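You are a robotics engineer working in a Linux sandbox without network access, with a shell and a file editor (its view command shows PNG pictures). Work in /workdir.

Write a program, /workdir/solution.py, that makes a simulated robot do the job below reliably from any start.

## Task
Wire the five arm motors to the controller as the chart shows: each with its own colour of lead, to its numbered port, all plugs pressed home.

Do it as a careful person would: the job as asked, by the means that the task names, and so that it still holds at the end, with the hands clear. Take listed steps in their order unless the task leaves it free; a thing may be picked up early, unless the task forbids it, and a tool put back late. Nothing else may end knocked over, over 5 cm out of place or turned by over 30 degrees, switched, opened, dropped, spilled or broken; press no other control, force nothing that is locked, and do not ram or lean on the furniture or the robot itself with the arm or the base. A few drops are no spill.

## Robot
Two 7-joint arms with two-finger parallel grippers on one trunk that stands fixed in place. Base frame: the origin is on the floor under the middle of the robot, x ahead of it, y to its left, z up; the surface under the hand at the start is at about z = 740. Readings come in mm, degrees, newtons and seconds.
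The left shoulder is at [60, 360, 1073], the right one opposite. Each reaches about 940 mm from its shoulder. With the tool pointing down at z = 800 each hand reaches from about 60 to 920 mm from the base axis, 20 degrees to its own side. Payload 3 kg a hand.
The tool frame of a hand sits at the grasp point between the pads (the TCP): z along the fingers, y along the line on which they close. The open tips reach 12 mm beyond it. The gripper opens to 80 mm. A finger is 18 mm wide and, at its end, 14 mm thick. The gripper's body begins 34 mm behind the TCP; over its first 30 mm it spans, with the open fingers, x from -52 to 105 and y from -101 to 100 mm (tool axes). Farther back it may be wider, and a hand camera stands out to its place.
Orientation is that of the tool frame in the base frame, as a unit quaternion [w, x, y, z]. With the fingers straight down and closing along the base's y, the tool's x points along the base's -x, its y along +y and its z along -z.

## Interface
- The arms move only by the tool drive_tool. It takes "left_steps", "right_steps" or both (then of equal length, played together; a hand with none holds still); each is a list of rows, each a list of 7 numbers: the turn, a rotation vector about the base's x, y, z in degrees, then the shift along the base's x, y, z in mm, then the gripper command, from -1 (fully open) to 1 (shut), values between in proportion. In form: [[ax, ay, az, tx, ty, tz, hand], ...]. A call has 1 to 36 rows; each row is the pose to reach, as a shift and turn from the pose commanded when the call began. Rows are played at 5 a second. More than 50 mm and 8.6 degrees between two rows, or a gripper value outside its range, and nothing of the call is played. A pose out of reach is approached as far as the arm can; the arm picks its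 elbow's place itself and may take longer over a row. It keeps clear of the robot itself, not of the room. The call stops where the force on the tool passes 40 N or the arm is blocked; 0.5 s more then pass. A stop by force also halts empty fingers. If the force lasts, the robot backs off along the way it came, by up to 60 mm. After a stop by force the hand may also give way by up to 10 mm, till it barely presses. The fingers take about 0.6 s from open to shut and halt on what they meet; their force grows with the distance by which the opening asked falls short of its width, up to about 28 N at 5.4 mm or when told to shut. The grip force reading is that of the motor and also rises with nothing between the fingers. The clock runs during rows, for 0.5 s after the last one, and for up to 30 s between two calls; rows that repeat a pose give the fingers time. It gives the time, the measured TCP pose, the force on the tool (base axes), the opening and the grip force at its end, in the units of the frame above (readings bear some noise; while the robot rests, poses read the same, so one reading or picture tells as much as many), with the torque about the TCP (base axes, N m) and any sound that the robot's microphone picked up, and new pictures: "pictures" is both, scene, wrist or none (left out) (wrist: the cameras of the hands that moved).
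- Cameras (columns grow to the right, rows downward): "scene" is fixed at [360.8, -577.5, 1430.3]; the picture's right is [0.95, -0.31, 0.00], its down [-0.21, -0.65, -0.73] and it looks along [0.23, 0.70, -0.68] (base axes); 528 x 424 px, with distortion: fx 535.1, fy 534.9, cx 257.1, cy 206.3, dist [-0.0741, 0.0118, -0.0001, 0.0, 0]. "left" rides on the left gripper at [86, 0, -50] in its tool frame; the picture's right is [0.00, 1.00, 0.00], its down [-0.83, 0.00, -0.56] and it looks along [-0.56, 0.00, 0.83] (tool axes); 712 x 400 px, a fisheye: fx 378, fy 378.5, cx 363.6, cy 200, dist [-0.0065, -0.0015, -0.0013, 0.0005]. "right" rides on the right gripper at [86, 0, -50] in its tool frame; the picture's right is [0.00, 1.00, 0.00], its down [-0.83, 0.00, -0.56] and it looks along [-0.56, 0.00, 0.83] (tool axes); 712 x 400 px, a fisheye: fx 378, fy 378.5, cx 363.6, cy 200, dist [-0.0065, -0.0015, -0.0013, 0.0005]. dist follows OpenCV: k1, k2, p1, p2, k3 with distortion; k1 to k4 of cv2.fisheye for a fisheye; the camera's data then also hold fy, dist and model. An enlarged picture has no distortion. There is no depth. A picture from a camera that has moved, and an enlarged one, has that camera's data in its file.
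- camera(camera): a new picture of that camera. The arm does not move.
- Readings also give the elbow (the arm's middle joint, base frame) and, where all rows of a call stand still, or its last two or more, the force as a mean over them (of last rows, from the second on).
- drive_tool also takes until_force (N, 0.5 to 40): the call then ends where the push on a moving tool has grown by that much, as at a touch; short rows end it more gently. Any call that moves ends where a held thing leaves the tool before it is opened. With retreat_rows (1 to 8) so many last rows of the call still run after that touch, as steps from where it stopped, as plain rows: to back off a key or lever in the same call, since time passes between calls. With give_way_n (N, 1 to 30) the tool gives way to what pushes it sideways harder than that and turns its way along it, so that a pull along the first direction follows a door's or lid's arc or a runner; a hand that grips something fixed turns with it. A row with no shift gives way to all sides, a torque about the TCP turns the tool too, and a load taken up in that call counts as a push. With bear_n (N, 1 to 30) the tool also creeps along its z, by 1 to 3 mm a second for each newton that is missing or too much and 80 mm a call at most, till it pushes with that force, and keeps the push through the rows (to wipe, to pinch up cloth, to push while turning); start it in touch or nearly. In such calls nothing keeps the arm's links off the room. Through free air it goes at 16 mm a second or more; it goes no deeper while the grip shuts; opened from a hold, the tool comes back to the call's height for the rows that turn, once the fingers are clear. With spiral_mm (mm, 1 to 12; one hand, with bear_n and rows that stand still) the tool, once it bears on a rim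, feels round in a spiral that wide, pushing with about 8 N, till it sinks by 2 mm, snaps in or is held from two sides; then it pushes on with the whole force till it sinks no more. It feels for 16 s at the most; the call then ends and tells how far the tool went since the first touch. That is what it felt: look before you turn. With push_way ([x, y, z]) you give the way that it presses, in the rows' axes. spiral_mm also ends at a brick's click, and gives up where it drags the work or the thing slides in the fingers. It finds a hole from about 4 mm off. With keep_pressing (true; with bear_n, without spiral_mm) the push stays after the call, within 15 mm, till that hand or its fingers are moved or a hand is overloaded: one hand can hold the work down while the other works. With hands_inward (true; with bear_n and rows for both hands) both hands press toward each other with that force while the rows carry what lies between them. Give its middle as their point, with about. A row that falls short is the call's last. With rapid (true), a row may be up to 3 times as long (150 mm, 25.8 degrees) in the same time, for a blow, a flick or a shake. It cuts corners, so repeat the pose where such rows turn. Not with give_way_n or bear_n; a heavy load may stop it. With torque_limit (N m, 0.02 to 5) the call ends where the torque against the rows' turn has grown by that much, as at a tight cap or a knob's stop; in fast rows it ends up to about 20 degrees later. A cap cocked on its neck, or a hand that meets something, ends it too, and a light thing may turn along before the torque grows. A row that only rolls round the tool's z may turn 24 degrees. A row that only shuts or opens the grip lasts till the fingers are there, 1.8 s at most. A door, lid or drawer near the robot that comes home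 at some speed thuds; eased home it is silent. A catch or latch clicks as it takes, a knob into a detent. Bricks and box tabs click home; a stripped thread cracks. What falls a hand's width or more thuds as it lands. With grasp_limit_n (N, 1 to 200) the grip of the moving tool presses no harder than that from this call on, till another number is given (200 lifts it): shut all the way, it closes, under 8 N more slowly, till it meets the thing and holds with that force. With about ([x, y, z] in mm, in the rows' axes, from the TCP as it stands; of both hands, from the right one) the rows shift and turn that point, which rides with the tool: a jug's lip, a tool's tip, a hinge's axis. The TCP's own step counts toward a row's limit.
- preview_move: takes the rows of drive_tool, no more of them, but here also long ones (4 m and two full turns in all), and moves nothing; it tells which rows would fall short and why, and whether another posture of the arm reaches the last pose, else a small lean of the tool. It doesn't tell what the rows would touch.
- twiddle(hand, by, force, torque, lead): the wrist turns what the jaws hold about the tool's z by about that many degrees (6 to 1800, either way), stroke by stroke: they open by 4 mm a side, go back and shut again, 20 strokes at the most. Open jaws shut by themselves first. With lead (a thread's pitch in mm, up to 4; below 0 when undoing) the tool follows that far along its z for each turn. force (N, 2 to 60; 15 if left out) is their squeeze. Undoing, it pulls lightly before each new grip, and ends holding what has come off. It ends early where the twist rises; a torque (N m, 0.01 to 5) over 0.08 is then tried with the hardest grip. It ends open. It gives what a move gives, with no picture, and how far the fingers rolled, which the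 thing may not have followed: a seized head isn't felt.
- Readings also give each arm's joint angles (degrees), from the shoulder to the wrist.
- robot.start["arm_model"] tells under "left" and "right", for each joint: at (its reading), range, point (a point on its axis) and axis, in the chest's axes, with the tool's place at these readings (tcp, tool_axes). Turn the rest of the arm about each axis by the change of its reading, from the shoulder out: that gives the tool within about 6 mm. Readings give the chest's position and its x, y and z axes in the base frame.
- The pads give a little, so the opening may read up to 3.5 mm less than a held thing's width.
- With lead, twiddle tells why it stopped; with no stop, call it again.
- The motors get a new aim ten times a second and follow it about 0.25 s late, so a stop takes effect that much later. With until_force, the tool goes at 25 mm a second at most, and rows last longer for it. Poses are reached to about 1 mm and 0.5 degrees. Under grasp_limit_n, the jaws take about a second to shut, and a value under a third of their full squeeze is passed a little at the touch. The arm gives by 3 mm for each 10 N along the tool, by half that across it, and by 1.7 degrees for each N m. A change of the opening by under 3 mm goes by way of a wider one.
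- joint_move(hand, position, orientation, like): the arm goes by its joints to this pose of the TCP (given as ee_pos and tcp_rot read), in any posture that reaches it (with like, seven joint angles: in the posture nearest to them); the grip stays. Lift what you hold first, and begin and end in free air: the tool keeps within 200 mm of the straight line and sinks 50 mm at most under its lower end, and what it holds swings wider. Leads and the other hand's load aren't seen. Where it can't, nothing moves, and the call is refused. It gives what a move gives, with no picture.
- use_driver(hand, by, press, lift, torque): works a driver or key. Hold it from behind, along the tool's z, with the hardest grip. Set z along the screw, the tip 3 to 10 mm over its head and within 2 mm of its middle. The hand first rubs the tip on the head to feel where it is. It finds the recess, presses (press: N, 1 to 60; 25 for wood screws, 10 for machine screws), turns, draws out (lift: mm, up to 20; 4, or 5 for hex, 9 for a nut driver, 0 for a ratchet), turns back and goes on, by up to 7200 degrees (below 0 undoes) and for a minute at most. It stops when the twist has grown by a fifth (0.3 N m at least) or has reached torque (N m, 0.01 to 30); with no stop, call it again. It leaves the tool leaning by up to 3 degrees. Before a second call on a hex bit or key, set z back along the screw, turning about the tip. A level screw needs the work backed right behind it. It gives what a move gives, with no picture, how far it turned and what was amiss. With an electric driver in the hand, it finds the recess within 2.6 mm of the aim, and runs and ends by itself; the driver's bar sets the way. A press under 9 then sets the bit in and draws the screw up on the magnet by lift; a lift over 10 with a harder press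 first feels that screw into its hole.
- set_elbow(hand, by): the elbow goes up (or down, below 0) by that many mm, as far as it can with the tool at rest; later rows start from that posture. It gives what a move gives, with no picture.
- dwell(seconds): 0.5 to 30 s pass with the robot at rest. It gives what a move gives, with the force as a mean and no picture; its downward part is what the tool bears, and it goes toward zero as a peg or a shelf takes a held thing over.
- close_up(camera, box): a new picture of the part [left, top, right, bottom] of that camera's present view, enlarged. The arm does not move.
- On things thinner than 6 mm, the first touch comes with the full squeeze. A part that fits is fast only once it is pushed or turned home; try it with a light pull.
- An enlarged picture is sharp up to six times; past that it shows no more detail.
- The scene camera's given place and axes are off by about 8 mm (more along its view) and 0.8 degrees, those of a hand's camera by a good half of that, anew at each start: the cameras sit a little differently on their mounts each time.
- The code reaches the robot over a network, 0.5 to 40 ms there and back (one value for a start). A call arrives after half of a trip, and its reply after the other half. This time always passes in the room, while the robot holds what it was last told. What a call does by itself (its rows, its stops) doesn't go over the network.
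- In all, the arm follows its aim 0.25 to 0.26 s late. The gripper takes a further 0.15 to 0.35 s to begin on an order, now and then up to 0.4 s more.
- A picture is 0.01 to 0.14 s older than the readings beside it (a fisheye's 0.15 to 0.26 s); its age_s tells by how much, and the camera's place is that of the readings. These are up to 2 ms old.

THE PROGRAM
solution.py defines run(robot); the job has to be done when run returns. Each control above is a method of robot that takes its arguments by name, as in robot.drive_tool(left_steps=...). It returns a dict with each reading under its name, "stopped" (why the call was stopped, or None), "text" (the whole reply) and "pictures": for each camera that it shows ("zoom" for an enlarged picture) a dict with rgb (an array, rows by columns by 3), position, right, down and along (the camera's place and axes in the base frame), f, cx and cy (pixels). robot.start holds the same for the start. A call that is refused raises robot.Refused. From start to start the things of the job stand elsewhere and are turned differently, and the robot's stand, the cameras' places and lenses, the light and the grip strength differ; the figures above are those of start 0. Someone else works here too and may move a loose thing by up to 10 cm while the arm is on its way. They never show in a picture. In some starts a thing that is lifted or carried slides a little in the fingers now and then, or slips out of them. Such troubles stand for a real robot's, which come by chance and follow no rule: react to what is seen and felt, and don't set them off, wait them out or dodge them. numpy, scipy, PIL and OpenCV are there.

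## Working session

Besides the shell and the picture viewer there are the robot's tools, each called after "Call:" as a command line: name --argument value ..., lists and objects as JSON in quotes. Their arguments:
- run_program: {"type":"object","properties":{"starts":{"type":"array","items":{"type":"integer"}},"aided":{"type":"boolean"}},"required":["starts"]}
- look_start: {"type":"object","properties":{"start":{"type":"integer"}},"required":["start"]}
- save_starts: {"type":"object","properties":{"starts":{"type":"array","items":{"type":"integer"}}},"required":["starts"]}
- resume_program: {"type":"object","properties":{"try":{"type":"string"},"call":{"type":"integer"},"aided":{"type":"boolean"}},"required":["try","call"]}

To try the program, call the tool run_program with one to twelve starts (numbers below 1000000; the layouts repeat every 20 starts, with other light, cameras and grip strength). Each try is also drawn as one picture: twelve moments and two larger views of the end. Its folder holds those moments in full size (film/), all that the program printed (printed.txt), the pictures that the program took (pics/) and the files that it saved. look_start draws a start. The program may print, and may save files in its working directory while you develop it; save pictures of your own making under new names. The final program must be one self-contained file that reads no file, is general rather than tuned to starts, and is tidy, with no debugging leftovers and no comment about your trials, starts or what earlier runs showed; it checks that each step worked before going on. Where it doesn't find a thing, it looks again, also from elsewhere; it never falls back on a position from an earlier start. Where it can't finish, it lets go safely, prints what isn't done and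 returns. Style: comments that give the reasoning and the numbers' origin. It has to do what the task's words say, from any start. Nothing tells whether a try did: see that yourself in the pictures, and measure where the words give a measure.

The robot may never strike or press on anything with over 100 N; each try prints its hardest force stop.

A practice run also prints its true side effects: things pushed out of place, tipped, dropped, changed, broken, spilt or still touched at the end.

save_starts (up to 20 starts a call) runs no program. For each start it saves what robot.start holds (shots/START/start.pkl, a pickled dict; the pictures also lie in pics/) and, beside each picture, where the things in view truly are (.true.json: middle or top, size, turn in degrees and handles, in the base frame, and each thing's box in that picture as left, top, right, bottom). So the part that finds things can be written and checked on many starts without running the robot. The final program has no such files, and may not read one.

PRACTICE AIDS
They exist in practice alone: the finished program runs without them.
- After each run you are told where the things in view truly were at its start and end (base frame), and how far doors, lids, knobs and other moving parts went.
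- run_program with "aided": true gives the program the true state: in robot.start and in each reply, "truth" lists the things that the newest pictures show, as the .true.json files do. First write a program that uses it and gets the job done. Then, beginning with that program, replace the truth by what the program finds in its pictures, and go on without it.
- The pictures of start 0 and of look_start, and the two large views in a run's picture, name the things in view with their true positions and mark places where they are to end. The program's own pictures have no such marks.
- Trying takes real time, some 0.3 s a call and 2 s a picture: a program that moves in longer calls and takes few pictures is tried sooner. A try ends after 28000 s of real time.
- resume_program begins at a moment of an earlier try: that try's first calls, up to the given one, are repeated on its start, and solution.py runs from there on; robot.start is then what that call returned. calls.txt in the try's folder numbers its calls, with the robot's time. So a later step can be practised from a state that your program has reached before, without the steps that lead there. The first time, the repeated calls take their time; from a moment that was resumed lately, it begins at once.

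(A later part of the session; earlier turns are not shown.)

View /workdir/m.png

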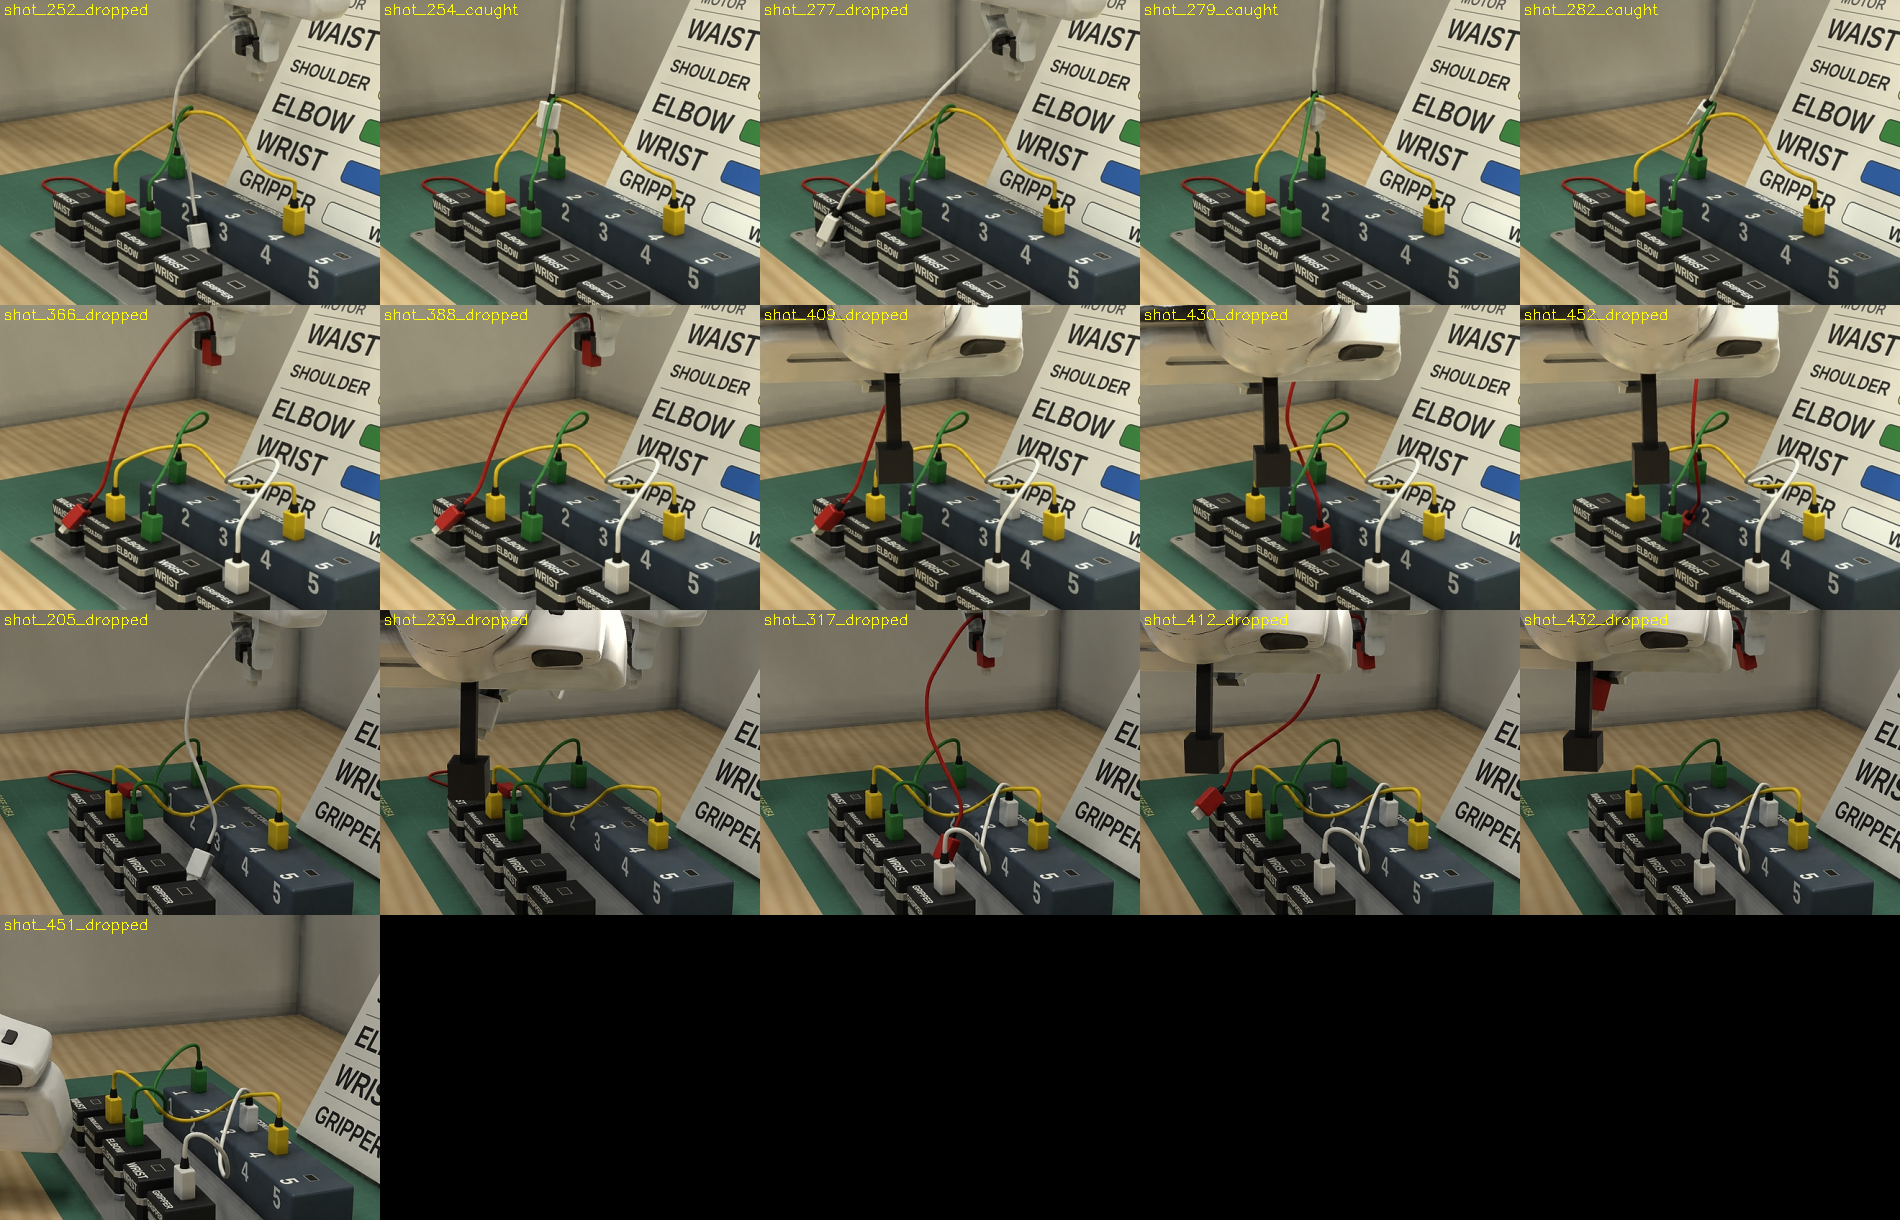

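```bash
cd /workdir; wc -l src/*.py; cat src/c_arms.py
```

```text
  386 src/a_base.py
  259 src/b_plugs.py
  196 src/c_arms.py
  654 src/d_job.py
 1495 total


# -------------------------------------------------------------------------------------- arms

def reach_left(hand, pose):
    """How far the arm is from being stretched out at a pose; the lengths are the arm model's."""
    way = pose.back(207).p - [60, 360 * SIDE[hand], 1073]
    along = way @ pose.R[:, 2]
    # The last joint lets the hand point from 209 inward to 119 outward of the arm's direction;
    # 10 of that are kept for a hand that leans.
    swing = wrap((azimuth(pose.R[:, 1]) - 90 - azimuth(way)) * SIDE[hand] + 45)
    return min(719 - np.hypot(along, np.linalg.norm(way - along * pose.R[:, 2]) - 88),
               3 * (154 - abs(swing)))


def hand_points(opening):
    """Points on the fingers, and on body, camera and wrist, in the tool's frame."""
    faces = np.outer([-1, 1], opening / 2 + np.array([0, 14])).ravel()
    fingers = grid([-9, 0, 9], faces, [12, 6, 0, -10])
    bulk = [grid(np.linspace(-32, 32, 7), np.linspace(-100, 100, 15), [-34]),
            grid([-32, 32], [-100, 100], [-100]), grid([-52], [-35, 0, 35], [-53, -89]),
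            grid([83, 111], [-14, 14], [-56, -84]), grid([-50, 0, 50], [-50, 0, 50], [-140, -200])]
    return fingers.reshape(-1, 3), np.concatenate([part.reshape(-1, 3) for part in bulk])


def plan_paths(corners, step, rest, gentle):
    """{hand: [pose for each row]} through corners, each {hand: pose}; the first is the start.

    Yaw is interpolated within the wrist's range and never the short way across its stop.
    A gentle path is averaged over five rows, one swing of a hanging lead, which calms it.
    """
    def state(hand, pose):
        yaw, roll, pitch = Rotation.from_matrix(pose.R @ aim(0, 0).T).as_euler('ZXY', degrees=True)
        return np.r_[pose.p, wrap(yaw + 70 * SIDE[hand]), roll, pitch]

    def pose_of(hand, values):
        R = Rotation.from_euler('ZXY', values[3:] - [70 * SIDE[hand], 0, 0], degrees=True)
        return Pose(values[:3], R.as_matrix() @ aim(0, 0))

    hands = list(corners[0])
    states = np.array([[state(hand, corner[hand]) for hand in hands] for corner in corners])
    change = np.diff(states, axis=0)
    # A row may be 50 mm and 8.6 degrees long; the first and last two are eased.
    times = np.r_[0, np.maximum(np.linalg.norm(change[..., :3], axis=-1) / step,
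                                np.linalg.norm(change[..., 3:], axis=-1) / 7).max(1).cumsum()]
    speeds = np.r_[0.25, 0.6, np.ones(int(times[-1])), 0.6, 0.25] if times[-1] > 1 else np.ones(1)
    ticks = times[-1] * np.r_[0, speeds.cumsum() / speeds.sum(), np.ones(rest)]
    states = np.apply_along_axis(lambda column: np.interp(ticks, times, column), 0, states)
    if gentle:
        states = uniform_filter1d(states, 5, axis=0, mode='nearest', origin=2)
    return {hand: [pose_of(hand, row) for row in states[:, k]] for k, hand in enumerate(hands)}


def rows_for(start, poses):
    return [[*rotvec(pose.R @ start.R.T), *(pose.p - start.p)] for pose in poses]


class Arms:
    """Moves, grips, pictures and sounds of both arms."""

    def __init__(self, robot):
        self.robot, self.reading = robot, robot.start
        self.opening = dict.fromkeys(HANDS, 80)
        self.shut = set()  # hands that grip
        self.sounds = []  # of catches: 'snap' as one takes, 'pop' as it lets go
        self.seats = dict.fromkeys(HANDS, np.zeros(6))
        self.first = {hand: (self.pose(hand), robot.start['pictures'][hand]) for hand in HANDS}
        self.asked = {hand: self.pose(hand).p for hand in HANDS}

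    def pose(self, hand):
        w, *xyz = self.reading[hand + '_tcp_rot']
        return Pose(self.reading[hand + '_ee_pos'], Rotation.from_quat([*xyz, w]).as_matrix())

    def width(self, hand):
        return self.reading[hand + '_gripper_width']

    def force(self, hand):
        return self.reading[hand + '_ft_force']

    def miss(self, hand, goal):
        """Distance and angle from a hand to a pose."""
        pose = self.pose(hand)
        return np.linalg.norm(goal.p - pose.p), np.linalg.norm(rotvec(goal.R @ pose.R.T))

    def heed(self, reply):
        """Take in a reply's readings and sounds, and notice a grip that has been lost."""
        gripping = [hand for hand in self.shut if self.width(hand) > 10]  # a body is 13 thick
        self.reading = reply
        for line in reply['text'].splitlines():
            if line.startswith('heard'):
                self.sounds += [sound for sound in ('snap', 'pop') if sound in line]
        if any(self.width(hand) < 10 for hand in gripping):
            raise Trouble('a plug slipped from the fingers')

    def wait(self, seconds):
        self.heed(self.robot.dwell(seconds=float(np.clip(seconds, 0.5, 30))))

    def drive(self, rows, **options):
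        """Play each hand's rows (turn and shift); returns why the call was stopped, or None."""
        steps = {hand + '_steps': [[*map(float, row), 1 - self.opening[hand] / 40] for row in own]
                 for hand, own in rows.items()}
        reply = self.robot.drive_tool(**steps, **options)
        stop = reply['stopped']
        for hand in rows:
            self.asked[hand] = (np.array(reply[hand + '_ee_pos']) if stop or 'bear_n' in options
                                else self.asked[hand] + rows[hand][-1][3:])
        self.heed(reply)
        return stop

    def go(self, *legs, step=45, rest=1, gentle=False, **options):
        """Move through legs, each {hand: pose}, by step mm a row; True if a touch ended it.

        The joints stick within a millimetre or two of their aim, at random, so the start is
        taken half way between where the hand was sent and where it is.
        """
        hands = [hand for hand in HANDS if any(hand in leg for leg in legs)]
        for hand in hands:
            self.asked[hand] = (self.asked[hand] + self.pose(hand).p) / 2
        corners = [{hand: Pose(self.asked[hand], self.pose(hand).R) for hand in hands}]
        for leg in legs:
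            corners.append({**corners[-1], **leg})
        paths = plan_paths(corners, step, rest, gentle)
        for k in range(0, len(paths[hands[0]]) - 1, 36):
            rows = {hand: rows_for(path[k], path[k + 1:k + 37]) for hand, path in paths.items()}
            stop = self.drive(rows, **options)
            if stop and 'as much as was asked' in stop:  # the stop by until_force
                return True
            if stop:
                self.retrace(paths)
                raise Trouble(stop)
        if not options and any(self.miss(hand, corners[-1][hand])[0] > 12 for hand in hands):
            raise Trouble('an arm fell short')
        return False

    def retrace(self, paths):
        """Go three rows back: the way the arms came is the only one that is known to be free."""
        k = np.sum([[sum(self.miss(hand, pose)) for pose in paths[hand]] for hand in paths], 0)
        self.drive({hand: rows_for(self.pose(hand), path[k.argmin()::-1][:4])
                    for hand, path in paths.items()})

    def settle(self, hand, goal, within):
        """Correct the pose until it reads right, but never against a touch (noise is under 2 N)."""
        for _ in range(6):
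            shift, angle = self.miss(hand, goal)
            if (shift < within and angle < within + 0.3) or np.linalg.norm(self.force(hand)) > 3:
                break
            self.go({hand: goal}, step=15, rest=0)

    def creep(self, hand, goal):
        """The last stretch of a way. A touch just short of the goal will do, an earlier one not."""
        if not self.go({hand: goal}, step=5, rest=0, until_force=7):
            self.settle(hand, goal, 1.3)
        elif self.miss(hand, goal)[0] > 5:
            raise Trouble('the hand touched something')

    def bear(self, hand, **options):
        """Press straight down for a second, with more force than a plug's catch takes."""
        self.drive({hand: np.zeros((5, 6))}, bear_n=18, push_way=[0, 0, -1], **options)

    def jaws(self, hand, opening):
        """Set the opening (0 grips) and return the width that the fingers come to."""
        self.opening[hand] = opening
        self.shut.discard(hand)
        self.drive({hand: np.zeros((1, 6))})
        if not opening:
            self.shut.add(hand)
        return self.width(hand)

    def untwist(self):
        """Left to itself an arm winds round: its elbow toward a wall, its wrist over to a stop.

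        While it unwinds the hand strays by up to 110, so it has to be that high over the board.
        """
        for hand in HANDS:
            joints = self.reading[hand + '_joint angles']
            # The first and third joints turn about nearly the same axis, so their sum is kept.
            like = [joints[0] + joints[2] - 15, joints[1], 15, *joints[3:]]
            if abs(joints[4]) > 120 and joints[5] < 0:
                like[4:] = wrap(joints[4] + 180), -joints[5], wrap(joints[6] + 225) - 45
            if np.abs(np.subtract(like, joints)).max() > 25 and self.pose(hand).p[2] > 900:
                self.heed(self.robot.joint_move(
                    hand=hand, position=self.reading[hand + '_ee_pos'],
                    orientation=self.reading[hand + '_tcp_rot'], like=like))

    def look(self, hand):
        return View(self.robot.camera(camera=hand)['pictures'][hand], self.seats[hand])

    def zoom(self, hand, point, radius):
        """An enlarged view round a point. The camera rides on the hand, so any picture aims it."""
        tool, picture = self.first[hand]
        view, point = View(picture, self.seats[hand]), (tool @ self.pose(hand).inverse())(point)
        size = np.array(view.rgb.shape[1::-1])
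        half = min(radius * view.scale(point), size[1] / 2)
        centre = view.project(point).clip(half, size - half)
        box = [int(edge) for edge in (*centre - half, *centre + half)]
        return View(self.robot.close_up(camera=hand, box=box)['pictures']['zoom'], self.seats[hand])
```

```bash
cd /workdir; cat src/d_job.py
```

```text
# --------------------------------------------------------------------------------------- job

def grip(pitch, behind):
    """The tool in a plug's frame, for fingers at that pitch while the plug points down."""
    return Pose([0, 0, -behind], aim(0, 90).T @ aim(0, pitch))


# From the side the pads cover the body's front 8 mm, which leaves its rear half to the other
# hand. Under a slant of 33 the camera would meet the table when the plug is set.
GRIPS = {'side': grip(0, -1).back(5.5), 'rear': grip(90, 23.5), 'slant': grip(40, 20)}


def hanging_grip(plug, kind):
    """The tool's pose for a side or slant grip, adapted to a plug that hangs crooked.

    A hand that points up has its wrist at the table. A steep one would push the cable away,
    and its forearm would meet the holder.
    """
    square = elevation(plug.R[:, 0])  # the pitch of a hand that meets the plug squarely
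    if kind == 'side':
        return plug @ grip(np.clip(np.clip(square, -10, 25) - square, -15, 20), -1).back(5.5)
    return plug @ grip(np.clip(max(min(38 - square, 43), -10 - square), 38, 57), 20)


def flipped(plug):
    """The same plug, for both its faces are alike."""
    return plug @ Pose([0, 0, 0], turn(180 * UP))


def facing(plug, R):
    return plug if plug.R[:, 1] @ R[:, 1] > 0 else flipped(plug)


def hover(tool):
    """Where a hand takes its last look before it goes down to a pose."""
    return tool.back(40) + 50 * UP


def is_square(width):
    """A body that is square between the pads reads 16.1 to 16.8, one held by its corners 20."""
    return 15.3 < width < 17.5


class Job:
    """What is known of the scene and of the grips, and the steps that wire a lead."""

    def __init__(self, robot):
        self.arms = Arms(robot)
        self.troubles = (Trouble, robot.Refused)
        self.board = self.chart = None
        self.motor = self.colour = self.port = None  # the present lead
        self.seated = set()  # names of the sockets that have their plugs
        self.loose, self.pressed = set(), set()  # those to press again, and those that have been
        self.kind = dict.fromkeys(HANDS)  # of each hand's grip: None, 'any' or a name in GRIPS
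        self.held = {}  # hand: its plug's pose in the tool's frame
        self.setbacks = 0  # with the present lead; each new attempt differs by it
        self.tried = []  # places where the fingers came down for the present lead

    # ---- the scene

    def pair(self, place, angle, pitch):
        """Mirrored poses for both hands in the board's frame; the numbers are the left hand's."""
        return {hand: self.board @ Pose(np.multiply(place, [1, side, 1]), aim(angle * side, pitch))
                for hand, side in SIDE.items()}

    def survey(self, attempt):
        """Find the board exactly, with it the cameras' seats, and return the chart's rows."""
        arms = self.arms
        if attempt:
            arms.go({hand: Pose([500 + 40 * attempt, 200 * SIDE[hand], 1100], aim(0, 90))
                     for hand in HANDS})
        self.board = find_board([arms.look(hand) for hand in HANDS])
        pictures, chart_pictures = [], []
        # Three attitudes tell all axes of a seat apart; the slanting one also faces the chart.
        for place, angle, pitch in (([20, 135, 150], 0, 90), ([-90, 140, 223], 0, 55),
                                    ([55, 100, 160], -90, 90)):
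            arms.go(self.pair(place + attempt * np.array([-10, 8, 10]), angle, pitch))
            for hand in HANDS:
                view = arms.zoom(hand, self.board([55, 50 * SIDE[hand], 0]), 150)
                pictures.append((hand, view.picture))
                if pitch < 90:
                    chart_pictures.append((hand, arms.look(hand).picture))
        self.board, arms.seats = calibrate(self.board, pictures)
        views = [View(picture, arms.seats[hand]) for hand, picture in chart_pictures]
        self.chart = find_chart(views, self.board)
        return read_chart(views, self.chart)

    def socket(self, name):
        """The pose of a plug that is home in that socket."""
        return self.board @ Pose(SOCKETS[name], aim(0, 90))

    def solid(self, points):
        """How deep points lie in the board, seated plugs, the chart's stand or a side wall."""
        local = self.board.inverse()(points)
        plugs = [(SOCKETS[name] - [8, 10, 0], SOCKETS[name] + [8, 10, 45]) for name in self.seated]
        return np.max([depth_in(local, *box) for box in (MOTOR_ROW, CONTROLLER, *plugs)]
                      + [chart_depth(points, self.chart), abs(local[..., 1]) - 480], 0)

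    def parked(self, hand, look=0):
        """High up, looking down beside the board, on it, in front of it or farther out."""
        places = [50, 300, 290], [70, 170, 290], [-130, 200, 270], [0, 390, 290]
        return self.pair(places[look], -90, 90)[hand]

    def park(self, opening, look=0):
        self.arms.opening = dict.fromkeys(HANDS, opening)
        self.arms.go({hand: self.parked(hand, look) for hand in HANDS})
        self.arms.untwist()

    def station(self, height):
        """Where leads change hands: over free table in front of the board."""
        return np.array([min(self.board.p[0] - 130, 480), 0, height])

    def port_hands(self):
        """The hands that reach the present port while the other one reaches the motor."""
        def spare(hand, other):
            motor = self.socket(self.motor)
            # By the arm model, a wrist cannot bend up to the slant within 255 of its shoulder's y.
            return min(reach_left(hand, self.socket(self.port) @ GRIPS['rear']),
                       reach_left(other, motor @ GRIPS['slant']),
                       360 - SIDE[other] * motor.p[1] - 255)

        enough = min(15, max(spare(*pair) for pair in OTHER.items()))
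        return [hand for hand in HANDS if spare(hand, OTHER[hand]) >= enough]

    # ---- grips

    def close(self, hand, kind, plug):
        """Grip a plug; to lift it, any hold on its body will do."""
        width = self.arms.jaws(hand, 0)
        if not (10 < width < 30 if kind == 'any' else is_square(width)):
            raise Trouble(f'the jaws came to {width} mm')
        self.kind[hand] = kind
        # The pads centre the plug and turn it parallel to themselves.
        seen = self.arms.pose(hand).inverse() @ plug
        nose = unit(seen.R[:, 2] * [1, 0, 1])
        self.held[hand] = Pose(seen.p * [1, 0, 1],
                               np.column_stack([np.cross([0, 1, 0], nose), [0, 1, 0], nose]))

    def release(self, hand, opening):
        self.kind[hand] = None
        self.arms.jaws(hand, opening)

    def plug(self, hand):
        return self.arms.pose(hand) @ self.held[hand]

    def check_hold(self, hand, from_aside=False):
        """Measure the plug in the hand; a grip that is no longer fit for its use counts as 'any'.

        A hand's own camera lies in the plane of its pads, where it can mistake a lean by 10,
        enough to jam the plug. The other hand's camera, looking from aside, shows it well.
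        """
        tool, kind = self.arms.pose(hand), self.kind[hand]

        def measure(eye, *search):
            view = self.arms.zoom(eye, self.plug(hand)(MIDDLE), 34)
            score, plug = held_plug(view, self.colour, tool, self.held[hand], *search)
            if score > 0.35:  # the cable may cover half of the outline
                self.held[hand] = tool.inverse() @ plug
            return score > 0.35

        if from_aside:
            seen = measure(OTHER[hand], [6, 0.8, 6, 1.5, 10, 1.5], (-4, 0, 4), (-12, 0, 12))
            seen |= measure(hand, [0.7, 1, 0.4, 2, 0.7, 2])
        else:
            seen = measure(hand, [6, 1, 6, 2, 8, 2], (-4, 0, 4))
        actual = self.held[hand].inverse()
        tilt = rotvec(actual.R @ GRIPS[kind].R.T)[1]
        tips = actual(hand_points(17)[0])[:, 2].max()
        # The fingers must leave room for the other hand's or clear the socket, and the camera
        # must clear the table.
        if not {'side': seen and abs(tilt) < 25 and -6 < actual.p[2] < 7,
                'rear': tips < -1.5 and abs(tilt) < 18,
                'slant': seen and tips < -1.5 and -7 < tilt < 20}[kind]:
            self.kind[hand] = 'any'
            raise Trouble(f'the {kind} grip is not true')

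    # ---- from the table

    def plugs_seen(self, view, around, radius, colours):
        """[(score, pose)] of these colours' plugs on the table, or dropped on the board."""
        span = np.arange(-radius, radius)
        height = self.board.p[2] - BOARD_HEIGHT + 6  # of a lying body's middle
        surface = grid(around[0] + span, around[1] + span, [height])[:, :, 0]
        if self.setbacks:
            local = self.board.inverse()(surface)
            on_top = (depth_in(local, *MOTOR_ROW) > 0) | (depth_in(local, *CONTROLLER) > 0)
            surface[on_top, 2] += BOARD_HEIGHT
        sight = np.linspace(surface[::5, ::5], view.position, 40)
        hidden = cv2.resize(self.solid(sight).max(0), surface.shape[:2]) > 2
        hidden |= view.project(surface)[..., 1] > 310  # below that row are the fingers
        surface[hidden] = np.nan
        return [sighting for colour in colours
                for sighting in lying_plugs(view, colour, surface, self.setbacks > 0)]

    def times_tried(self, place):
        return sum(np.linalg.norm((place - other)[:2]) < 15 for other in self.tried)

    def hovers(self, hand, landing):
        shift, angle = self.arms.miss(hand, hover(landing))
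        return shift < 25 and angle < 35

    def plan_pick(self, hands, sightings, neighbours=()):
        """The best (hand, opening, landing pose, gripping pose, plug) to take a plug from above.

        Where a neighbour leaves no room for a finger, the fingers land ahead of the nose and
        slide back along the plug, which pushes the neighbour off.
        """
        plugs = []
        for score, plug in sorted(sightings, key=lambda sighting: -sighting[0]):
            if all(np.linalg.norm(plug(MIDDLE) - other(MIDDLE)) > 12 for _, other in plugs):
                plugs.append((score, plug))
        port_hands, plans = self.port_hands(), []
        # A skewed plug turns into line as the jaws shut, but a square grip is surer.
        ways = [(skew, 0) for skew in (0, 15, -15, 30, -30, 40, -40)] + [(0, 36)]
        for hand, (score, plug), flip, (skew, slide), pitch in itertools.product(
                hands, plugs, (0, 180), ways, (90, 80, 70, 62, 105, 120)):
            opening, ahead = 28 + abs(skew) / 8, azimuth(plug.R[:, 2])
            fingers, bulk = hand_points(opening)
            R = aim(ahead + flip + skew, pitch)
            tool = Pose(plug(MIDDLE) - 6 * R[:, 2], R)
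            tool += (plug(MIDDLE)[2] - 3 - tool(fingers)[:, 2].min()) * UP  # tips 3 over the table
            landing = tool + slide * heading(ahead)
            reach = min(reach_left(hand, pose) for pose in (tool, landing, hover(landing)))
            if reach <= 3:
                continue
            room = -self.solid(np.r_[tool(bulk), landing(bulk), landing(fingers)]).max()
            if room < 4:
                continue
            gaps = [-depth_in(other.inverse()(landing(fingers)), [-7, -9, -26], [7, 9, 4]).max()
                    for _, other in [*plugs, *neighbours] if other is not plug]
            # Doubt and tight places weigh most, then an odd grip, then wasted motion.
            risk = (10 * max(1 - score, 0) + 4 * self.times_tried(landing.p)
                    + 1.5 * (4 - min([4, *gaps])) + max(15 - room, 0) / 2 + max(25 - reach, 0) / 4)
            oddness = abs(skew) / 15 + abs(pitch - 85) / 30 + slide / 8
            now = self.arms.pose(hand)
            motion = (2 * (hand not in port_hands) + np.hypot(*(tool.p - now.p)[:2]) / 60
                      + abs(wrap(azimuth(R[:, 1]) - azimuth(now.R[:, 1]))) / 90
                      + 2 * (not self.hovers(hand, landing)))
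            plans.append((risk + oddness + motion, hand, opening, landing, tool, plug))
        if not plans:
            raise Trouble('no plug of it is in sight and in reach')
        return min(plans, key=lambda plan: plan[0])[1:]

    def find_lead(self):
        """Sightings of the present lead's plugs, from as many places as it takes."""
        arms, sightings = self.arms, []
        for look in range(4):
            self.park(50, look)
            for hand in HANDS:
                middle = self.board([30, 130 * SIDE[hand], 0])
                sightings += self.plugs_seen(arms.look(hand), middle, 350, [self.colour])
            # White print on black can pass for a plug with its boot, up to a score of 1.
            if any(score > 1 and not self.times_tried(plug(MIDDLE)) for score, plug in sightings):
                break
        return sightings

    def pick(self):
        """Lift the lead by one plug."""
        arms = self.arms
        hand, _, landing, tool, plug = self.plan_pick(HANDS, self.find_lead())
        try:
            # The lead may be moved by 100 meanwhile: go down only on what a near view confirms.
            for _ in range(4):
                near = hover(landing)
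                above = max(near.p[2] + 70, self.board.p[2] + 150)  # over all cables
                legs = [{hand: pose + max(above - pose.p[2], 0) * UP}
                        for pose in (arms.pose(hand), near)]
                arms.go(*legs, {hand: near, OTHER[hand]: self.parked(OTHER[hand])})
                view = arms.look(hand)
                _, opening, landing, tool, plug = self.plan_pick(
                    [hand], self.plugs_seen(view, plug(MIDDLE), 130, [self.colour]),
                    self.plugs_seen(view, plug(MIDDLE), 80, set(COLOURS) - {self.colour}))
                if self.hovers(hand, landing):
                    break
            else:
                raise Trouble('it does not lie still')
        finally:
            self.tried.append(landing.p)
        arms.opening[hand] = opening
        arms.go({hand: landing.back(55)}, {hand: landing.back(22)}, step=20, rest=0)
        arms.settle(hand, landing.back(22), 1.3)
        arms.creep(hand, landing)
        if np.any(landing.p != tool.p):
            arms.creep(hand, tool)
        self.close(hand, 'any', facing(plug, tool.R))

    def draw_out(self, hand):
        """Lift a lead off the board. Its free plug may hook under a cable and tear that out.

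        So it goes by feel: where it catches, it is slackened and drawn out another way.
        """
        arms, tool = self.arms, self.arms.pose(hand)
        top = Pose([min(tool.p[0], 640), tool.p[1], 1150], aim(azimuth(tool.R[:, 1]) - 90, 80))
        for ahead, out in ((0, 0), (0, 120), (-40, -120), (-150, 0), (-100, 120), (-100, -120)):
            goal = top + [ahead, out * SIDE[hand], 0]
            if ahead or out:
                low = arms.pose(hand) + (980 - arms.pose(hand).p[2]) * UP
                arms.go({hand: low}, {hand: goal + -170 * UP}, step=20)
            if not arms.go({hand: goal}, step=6, rest=0, until_force=3):
< truncated lines 302-354 >
...rms.untwist()
        plug = self.line_up(hand, kind, spot, bearing)
        tool = hanging_grip(plug, kind)
        arms.go({hand: tool.back(30)}, {hand: tool}, step=12, rest=0)
        arms.settle(hand, tool, 1.5)
        self.close(hand, kind, plug)

    def line_up(self, hand, kind, spot, bearing):
        """The hanging plug's pose, once it rests near the spot and faces the hand close by."""
        arms, holder = self.arms, OTHER[hand]

        def twist(plug):
            return wrap(bearing - azimuth(hanging_grip(plug, kind).R[:, 2]))

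        def carry(plug):
            """The holder's motion that brings the plug to the spot and faces it to the taker."""
            return Pose(spot.p, turn(twist(plug) * UP)) @ Pose(-plug.p)

        def awkward(plug):
            """What the holder lacks in reach, and how far the taker is out of its range.

            Rolled by 55, its last joint is at the stop, and the elbow would swing out to a wall.
            """
            pitch = -elevation(hanging_grip(plug, kind).R[:, 2])
            roll = SIDE[hand] * elevation(plug.R[:, 1])
            return (max(15 - reach_left(holder, carry(plug) @ arms.pose(holder)), 0)
                    + 4 * max(0, -12 - pitch, pitch - (30 if kind == 'side' else 44), roll - 42)
                    + abs(twist(plug)) / 60)

        # The hanging end swings, by about 4 less each second. Two looks have to agree: within 3,
        # or at last within what the 18 wide pads forgive.
        plug, near, shift = spot, False, 6
        for look in range(12):
            arms.wait(shift / 4)
            last, guess = plug, plug if near else spot
            view = arms.zoom(hand, guess(MIDDLE), 55 if near else 100)
            score, plug = hanging_plug(view, self.colour, guess)
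            # What leans 45 away from the last sighting is not the plug, but the room behind it.
            if (score < 0.5 or elevation(plug.R[:, 2]) > -12
                    or (near and plug.R[:, 2] @ last.R[:, 2] < 0.7)):
                raise Trouble('no plug is seen hanging')
            shift = np.linalg.norm(plug(MIDDLE) - last(MIDDLE))
            if shift > 12 and not near:
                continue
            plug = min(plug, flipped(plug), key=awkward)
            if awkward(plug) > 22:
                raise Trouble('the plug hangs too crooked')
            # The taker itself follows a twist of up to 17.
            if abs(twist(plug)) > 17 or np.linalg.norm(plug.p - spot.p) > 50:
                lift, plug = carry(plug) @ arms.pose(holder), carry(plug) @ plug
                # A cable at rest may not pass on a mere turn, but it follows a light tug.
                arms.go({holder: lift + 15 * UP, hand: hanging_grip(plug, kind).back(65)},
                        {holder: lift}, step=25, rest=8, gentle=True)
            elif near and shift < max(3, look / 2):
                return plug
            else:
                arms.go({hand: hanging_grip(plug, kind).back(50)}, step=25)
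            near = True
        raise Trouble('the hanging plug does not come square and to rest')

    def swap(self, hand):
        """Leave the lead to the other hand alone. Side by side, they bend the cable least."""
        other, side = OTHER[hand], SIDE[hand]
        self.arms.go({other: Pose(self.station(1100) - [0, 50 * side, 0], aim(inward(other), 90)),
                      hand: Pose(self.station(1120) + [0, 110 * side, 0], aim(inward(hand), 55))},
                     step=30)
        self.kind[other] = 'any'
        self.release(hand, 40)
        self.arms.untwist()

    def hand_over(self, hand):
        """Let the first plug go, and grip from behind the one that the other hand has taken."""
        arms, giver = self.arms, OTHER[hand]
        offer = Pose(self.station(1040), aim(inward(giver), 35))
        # Here the cable is slack, and the plug that is let go swings down clear of the giver.
        beside = Pose(offer.p + [0, 110 * SIDE[hand], 140], aim(inward(hand), 70))
        arms.go({giver: offer, hand: beside}, step=30)
        self.release(hand, 40)
        self.check_hold(giver)
        plug = facing(self.plug(giver), arms.pose(hand).R)
        tool = plug @ GRIPS['rear']
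        arms.go({hand: tool.back(70)}, {hand: tool.back(15)}, step=25, rest=0)
        arms.creep(hand, tool)
        self.close(hand, 'rear', plug)
        self.release(giver, 56)  # wider than the other hand's fingers are outside (45)
        arms.go({giver: offer.back(30)}, {giver: offer.back(60), hand: tool.back(80)}, rest=0)
        arms.untwist()

    # ---- into the sockets

    def over(self, hand, name, height):
        """The hand's pose that has its plug's nose that high over a socket."""
        return (self.socket(name) + (NOSE + height) * UP) @ self.held[hand].inverse()

    def press_home(self, hand, name):
        """The catch snaps 4 short of home, and friction can keep a plug anywhere on that way."""
        self.seated.add(name)
        self.arms.bear(hand)
        self.release(hand, 30)

    def insert(self, hand, name):
        """Press the plug in until it snaps; where it lands on the rim, feel for the opening."""
        arms = self.arms
        for spiral in (5, 9):
            arms.go(*[{hand: self.over(hand, name, height)} for height in (10, 4)], step=10, rest=0)
            arms.settle(hand, self.over(hand, name, 4), 0.7)
            # The catch takes over 10 N, for which the arm gives by 3 mm and more.
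            arms.sounds.clear()
            arms.go({hand: self.over(hand, name, -NOSE - 7)}, step=2, rest=1, until_force=17)
            if not arms.sounds:
                arms.bear(hand, spiral_mm=spiral)
            if arms.sounds[-1:] == ['snap']:
                self.press_home(hand, name)
                return
            arms.go({hand: arms.pose(hand) + 18 * UP}, step=10)
            self.check_hold(hand)
        self.kind[hand] = 'any'
        raise Trouble(f'the plug did not snap into {name}')

    def set_port(self, hand):
        """Bring both plugs down together, 160 to 190 apart, so that the cable stays slack."""
        arms, other = self.arms, OTHER[hand]
        self.check_hold(other)
        tool = self.over(hand, self.port, 14)
        # The motor hand waits in front of the motors, turned so that the hands stay 35 apart.
        R, side = aim(-65 * SIDE[other], 35), SIDE[other]
        # Both grips are checked once more where a lost end would still hang clear of the cables.
        arms.go({hand: tool + [-70, 0, 300], other: Pose(tool.p + [-210, 60 * side, 190], R)},
                step=35)
        arms.go({hand: tool + 115 * UP, other: Pose(tool.p + [-155, 85 * side, 110], R)}, step=35)
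        self.check_hold(hand, from_aside=True)  # up here no cable of another lead is in the way
        tool = self.over(hand, self.port, 14)
        arms.go({hand: tool, other: Pose(tool.p + [-155, 65 * side, 33], R)}, step=35)
        self.insert(hand, self.port)

    def set_motor(self, hand):
        """The port hand measures the other's grip, then clears away while that swings round."""
        arms, other, side = self.arms, OTHER[hand], SIDE[hand]
        wait = arms.pose(hand) + 17 * UP
        # This puts the camera 260 from the plug, 45 to the side of its face.
        eye = Pose(wait.p - 160 * heading(70 * side) + 80 * UP, aim(70 * side, 55))
        arms.go({other: arms.pose(other) + [-20, 0, 150]},
                {other: Pose(eye.p + [60, -30 * side, 60], aim(50 * side, 75)), hand: wait},
                {other: eye})
        self.check_hold(hand, from_aside=True)
        # Kept steep, the wrist has the range for the swing.
        steep = Pose(wait.p + [-5, -30 * side, 0], aim(-40 * side, 72))
        over = self.over(hand, self.motor, 22)
        arms.go({other: eye + [40, -100 * side, 80]}, {other: self.parked(other), hand: steep},
                {hand: Pose(over.p + [-30, 0, 25], aim(0, 65))}, {hand: over})
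        self.insert(hand, self.motor)
        away = arms.pose(hand).back(60)
        arms.go({hand: away}, {hand: Pose(away.p + 130 * UP, aim(0, 75))})

    def grip_seated(self, name, kind):
        """Grip a plug that stands in its socket, and return the hand that has it."""
        arms, tool = self.arms, self.socket(name) @ GRIPS['rear']
        port_hands = self.port_hands()
        hand = max(HANDS, key=lambda hand: min(reach_left(hand, tool), 15) + (hand in port_hands))
        arms.opening[hand] = 34
        arms.go({hand: tool + [-40, 0, 200], OTHER[hand]: self.parked(OTHER[hand])},
                {hand: tool.back(70)}, {hand: tool.back(20)}, step=30)
        arms.creep(hand, tool)
        self.seated.remove(name)
        self.loose.discard(name)
        self.close(hand, kind, self.socket(name))
        return hand

    def unplug(self, name):
        """A lead with one loose end is taken up again by the end whose place is known."""
        hand = self.grip_seated(name, 'rear')
        self.arms.go({hand: self.arms.pose(hand).back(25)}, step=3)

    def press_again(self, name):
        """Press a doubtful plug home; where the fingers find none, its lead is wired anew."""
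        hand = self.grip_seated(name, 'any')
        self.press_home(hand, name)
        self.pressed.add(name)
        self.arms.go({hand: self.arms.pose(hand).back(170)}, step=30)

    # ---- the order of things

    def step(self):
        """Do the next thing for the present lead, going by what the hands hold."""
        holder = {kind: hand for hand, kind in self.kind.items() if kind}
        ends, port_hands = self.seated & {self.motor, self.port}, self.port_hands()
        if len(ends) == 2:
            self.press_again(min(ends & self.loose))
        elif ends and 'slant' in holder:
            self.set_motor(holder['slant'])
        elif ends:
            self.unplug(ends.pop())
        elif 'slant' in holder:
            self.set_port(holder['rear'])
        elif 'side' in holder and OTHER[holder['side']] in port_hands:
            self.hand_over(OTHER[holder['side']])
        elif 'side' in holder:
            self.swap(OTHER[holder['side']])
        elif holder.get('rear') in port_hands:
            self.take(OTHER[holder['rear']], 'slant')
        elif holder:
            self.take(OTHER[holder.popitem()[1]], 'side')
        else:
            self.pick()

    def regroup(self, afresh):
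        """After a trouble: keep one grip at most (afresh: none), and park the empty hands."""
        arms = self.arms
        holders = sorted((hand for hand in HANDS if self.kind[hand] and arms.width(hand) > 1.2),
                         key=lambda hand: arms.pose(hand).R[2, 2])  # the steeper hand is kept
        if self.seated & {self.motor, self.port}:
            holders = []
        # An end that is let go must swing down clear of the board.
        if len(holders) == 2 and arms.pose(holders[0]).p[2] < 950:
            arms.go({hand: arms.pose(hand) + [-110, 0, 150] for hand in HANDS}, step=30)
        arms.untwist()
        for hand in sorted(set(HANDS) - set(holders[:1]), key=lambda hand: arms.pose(hand).p[2]):
            self.release(hand, 34)
            tool = arms.pose(hand)
            # Low down the way out leads up. High up it is level, as the other hand may be above.
            away = Pose([*tool.back(60).p[:2], max(tool.p[2], 950)], tool.R)
            arms.go({hand: tool.back(60 if tool.p[2] < 900 else 10)}, {hand: away},
                    {hand: self.parked(hand)}, step=30)
        for hand in holders[:1]:
            if self.kind[hand] != 'rear' or not is_square(arms.width(hand)):
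                self.kind[hand] = 'any'
            if afresh:
                self.put_down(hand)

    def is_wired(self, row):
        motor, _, port = row
        return self.seated - self.loose >= {motor, port}

    def wire(self, row):
        """Work on one lead until both its plugs are home, or nine setbacks have come."""
        self.motor, self.colour, self.port = row
        self.setbacks, self.tried, mended = 0, [], 0
        while not self.is_wired(row) or mended < self.setbacks:
            try:
                if mended < self.setbacks:
                    # A grip that has led to three troubles is given up for a new one.
                    self.regroup(afresh=self.setbacks % 3 == 0 or self.setbacks > 9)
                    mended = self.setbacks
                    if self.setbacks >= 9:
                        return
                else:
                    self.step()
            except self.troubles as trouble:
                print(f'{self.colour} lead: {trouble}')
                self.setbacks += 1
                if self.setbacks > 12:  # not even the way back to rest works
                    raise

    def inspect(self, rows):
        """Look at all plugs that were pressed in, for a snagged cable may have pulled at them."""
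        arms, heights = self.arms, {}
        colours = {name: colour for motor, colour, port in rows for name in (motor, port)}
        self.park(80)
        # From low in front the cables hide little, and a plug's height shows to within 1.
        for place, angle, pitch in (([-50, 190, 130], -55, 62), ([-100, 150, 120], -35, 60)):
            if self.seated - set(heights):
                arms.go(self.pair(place, angle, pitch))
            for name in sorted(self.seated - set(heights)):
                home = self.socket(name)
                for hand in sorted(HANDS, key=lambda hand: arms.miss(hand, home)[0]):
                    proud = standing(arms.zoom(hand, home(MIDDLE), 40), colours[name], home)
                    if proud is not None:
                        heights[name] = proud
                        break
        # A plug that cannot be seen is pressed again too, but only once.
        self.loose = {name for name in self.seated
                      if (heights[name] > 1.2 if name in heights else name not in self.pressed)}
        self.park(80)


def run(robot):
    job = Job(robot)
    for attempt in range(4):
        try:
            rows = job.survey(attempt)
            break
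        except job.troubles as trouble:
            print(f'Looking again: {trouble}')
    else:
        print('Not done: no motor is wired, for the board or the chart could not be made out.')
        return
    # Long runs come first: they lie flat, while the slack of short ones stands in the way.
    rows.sort(key=lambda row: -np.linalg.norm(SOCKETS[row[0]] - SOCKETS[row[2]]))
    try:
        for _ in range(3):
            for row in rows:
                job.wire(row)
            job.inspect(rows)
            if all(map(job.is_wired, rows)):
                break
    except job.troubles as trouble:
        print(f'Giving up: {trouble}')
        robot.drive_tool(**{hand + '_steps': [[0] * 6 + [0]] for hand in HANDS})
    for row in rows:
        outcome = 'Done' if job.is_wired(row) else 'Not done'
        print('{}: {} by the {} lead to port {}'.format(outcome, *row))
```

```bash
cd /workdir; sed -n 286,362p src/d_job.py; cat build.py; cat dev/ed.py; cat dev/lg.sh; ls
```

```text
            arms.creep(hand, tool)
        self.close(hand, 'any', facing(plug, tool.R))

    def draw_out(self, hand):
        """Lift a lead off the board. Its free plug may hook under a cable and tear that out.

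        So it goes by feel: where it catches, it is slackened and drawn out another way.
        """
        arms, tool = self.arms, self.arms.pose(hand)
        top = Pose([min(tool.p[0], 640), tool.p[1], 1150], aim(azimuth(tool.R[:, 1]) - 90, 80))
        for ahead, out in ((0, 0), (0, 120), (-40, -120), (-150, 0), (-100, 120), (-100, -120)):
            goal = top + [ahead, out * SIDE[hand], 0]
            if ahead or out:
                low = arms.pose(hand) + (980 - arms.pose(hand).p[2]) * UP
                arms.go({hand: low}, {hand: goal + -170 * UP}, step=20)
            if not arms.go({hand: goal}, step=6, rest=0, until_force=3):
                return

    def raised(self, hand):
        """Legs that lift a lead within the arm's reach and bring it forward past the board."""
        if self.setbacks and self.seated and self.arms.pose(hand).p[2] < 1000:
            self.draw_out(hand)
        tool = self.arms.pose(hand)
        if tool.p[2] > 1000:
            return []
        R = aim(azimuth(tool.R[:, 1]) - 90, 80)
        # At 1140 the lead's free end, up to 290 lower, is well over the board.
        return [{hand: tool.back(50)}] + [{hand: Pose([min(tool.p[0], x), tool.p[1], 1140], R)}
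                                          for x in (600, self.station(0)[0] + 30)]

    def trail(self, hand, R):
        """Where the lead's free end hangs, from a hand with these axes.

        The cable is stiff, so its end hangs aside, the way it leaves the hand. A plug held from
        behind sends it out past the palm, on the camera's side.
        """
        if self.held[hand].R[2, 2] > 0.85:
            return 35 * unit(R[:, 0] * [1, 1, 0]) - 208 * UP
        rear = -R @ self.held[hand].R[:, 2]
        return 62 * unit(rear * [1, 1, 0]) - (253 - 35 * rear[2]) * UP

    def put_down(self, hand):
        """Lay the lead out in front of the board."""
        R = aim(inward(hand), 80)
        # Dragged farther than it is lowered, the cable cannot curl up. Dragged away from the
        # side where it leaves, it cannot wind round a finger.
        way = np.sign(self.trail(hand, R)[1]) * heading(90)
        high, low = Pose(self.station(1040) + 170 * way, R), Pose(self.station(780) - 130 * way, R)
        self.arms.go(*self.raised(hand), {hand: high}, {hand: low}, step=30)
        self.release(hand, 50)
        self.arms.go({hand: low + 40 * (UP - way)}, {hand: low + 200 * UP})

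    # ---- from hand to hand

    def take(self, hand, kind):
        """Grip the plug that hangs from the other hand."""
        arms, holder = self.arms, OTHER[hand]
        # The forearm of a slanting hand rises toward the holder, unless the lead hangs high.
        place, bearing = ((self.station(990), inward(hand)) if kind == 'side' else
                          ([440, 90 * SIDE[holder], 1190], -76 * SIDE[hand]))
        spot = Pose(place, aim(bearing, 90))
        # A cable keeps some of a sharp bend, so the holder leans the way that lowers its root.
        R = aim(inward(holder) + (0, 25, -25)[self.setbacks % 3],
                100 if self.held[holder].R[0, 2] > 0.7 else 70)
        arms.opening[hand] = 54
        arms.go(*self.raised(holder),
                {holder: Pose(spot.p - self.trail(holder, R), R),
                 hand: (spot @ grip(20, 10)).back(140)}, rest=8, gentle=True)
        arms.untwist()
        plug = self.line_up(hand, kind, spot, bearing)
        tool = hanging_grip(plug, kind)
        arms.go({hand: tool.back(30)}, {hand: tool}, step=12, rest=0)
        arms.settle(hand, tool, 1.5)
        self.close(hand, kind, plug)

    def line_up(self, hand, kind, spot, bearing):
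        """The hanging plug's pose, once it rests near the spot and faces the hand close by."""
"""build.py [final] [assist] [state=path] [stop=expr] [extra=file]"""
import sys, base64, re
args = dict(a.split('=', 1) if '=' in a else (a, 1) for a in sys.argv[1:])
text = ''.join(open('src/' + f).read() for f in ('a_base.py', 'b_plugs.py', 'c_arms.py', 'd_job.py'))
if 'final' not in args:
    st = args.get('state')
    text += f"\nASSIST = {'assist' in args}\nSTOP = {args.get('stop')!r}\nONLY = {args.get('only')!r}\nCALL0 = {int(re.findall(r'state_([0-9]+)', st)[0]) if st else 0}\n"
    text += f"STATE = {base64.b64encode(open(st, 'rb').read()) if st else None!r}\n" + open('dev/hooks.py').read()
    if 'extra' in args: text += open(args['extra']).read()
compile(text, 'solution.py', 'exec')
open('solution.py', 'w').write(text)

def sub(f,a,b):
    s=open(f).read(); assert s.count(a)==1,(f,a,s.count(a)); open(f,'w').write(s.replace(a,b))
def between(f,a,b,new):
    s=open(f).read(); i=s.index(a); j=s.index(b,i) if b else len(s); open(f,'w').write(s[:i]+new+s[j:])
A,B,C,D=['src/'+f for f in ('a_base.py','b_plugs.py','c_arms.py','d_job.py')]
#!/bin/bash
# lg.sh run from to
awk -v a=$2 -v b=$3 '{ if (match($0,/#[0-9]+/)) n=substr($0,RSTART+1,RLENGTH-1)+0; if (n>=a && n<=b) print }' runs/$1/log.txt | sed -E "${F:-s/ F\[[^]]*\]//g}; s/ +/ /g; s/\[ /[/g; s/'//g; s/, /,/g; s/\[(SHOULDER|ELBOW|WRIST|GRIPPER|WAIST|[1-5])(,[A-Z1-5]+)*\]//" | cut -c1-${W:-200}
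build.py
dev
final_v1.py
m.png
m1.png
m2.png
m_left0.png
m_left1.png
m_right0.png
m_right1.png
m_scene0.png
m_scene1.png
p.out
p1.out
p2.out
pics
runs
shots
solution.py
src
start0
```

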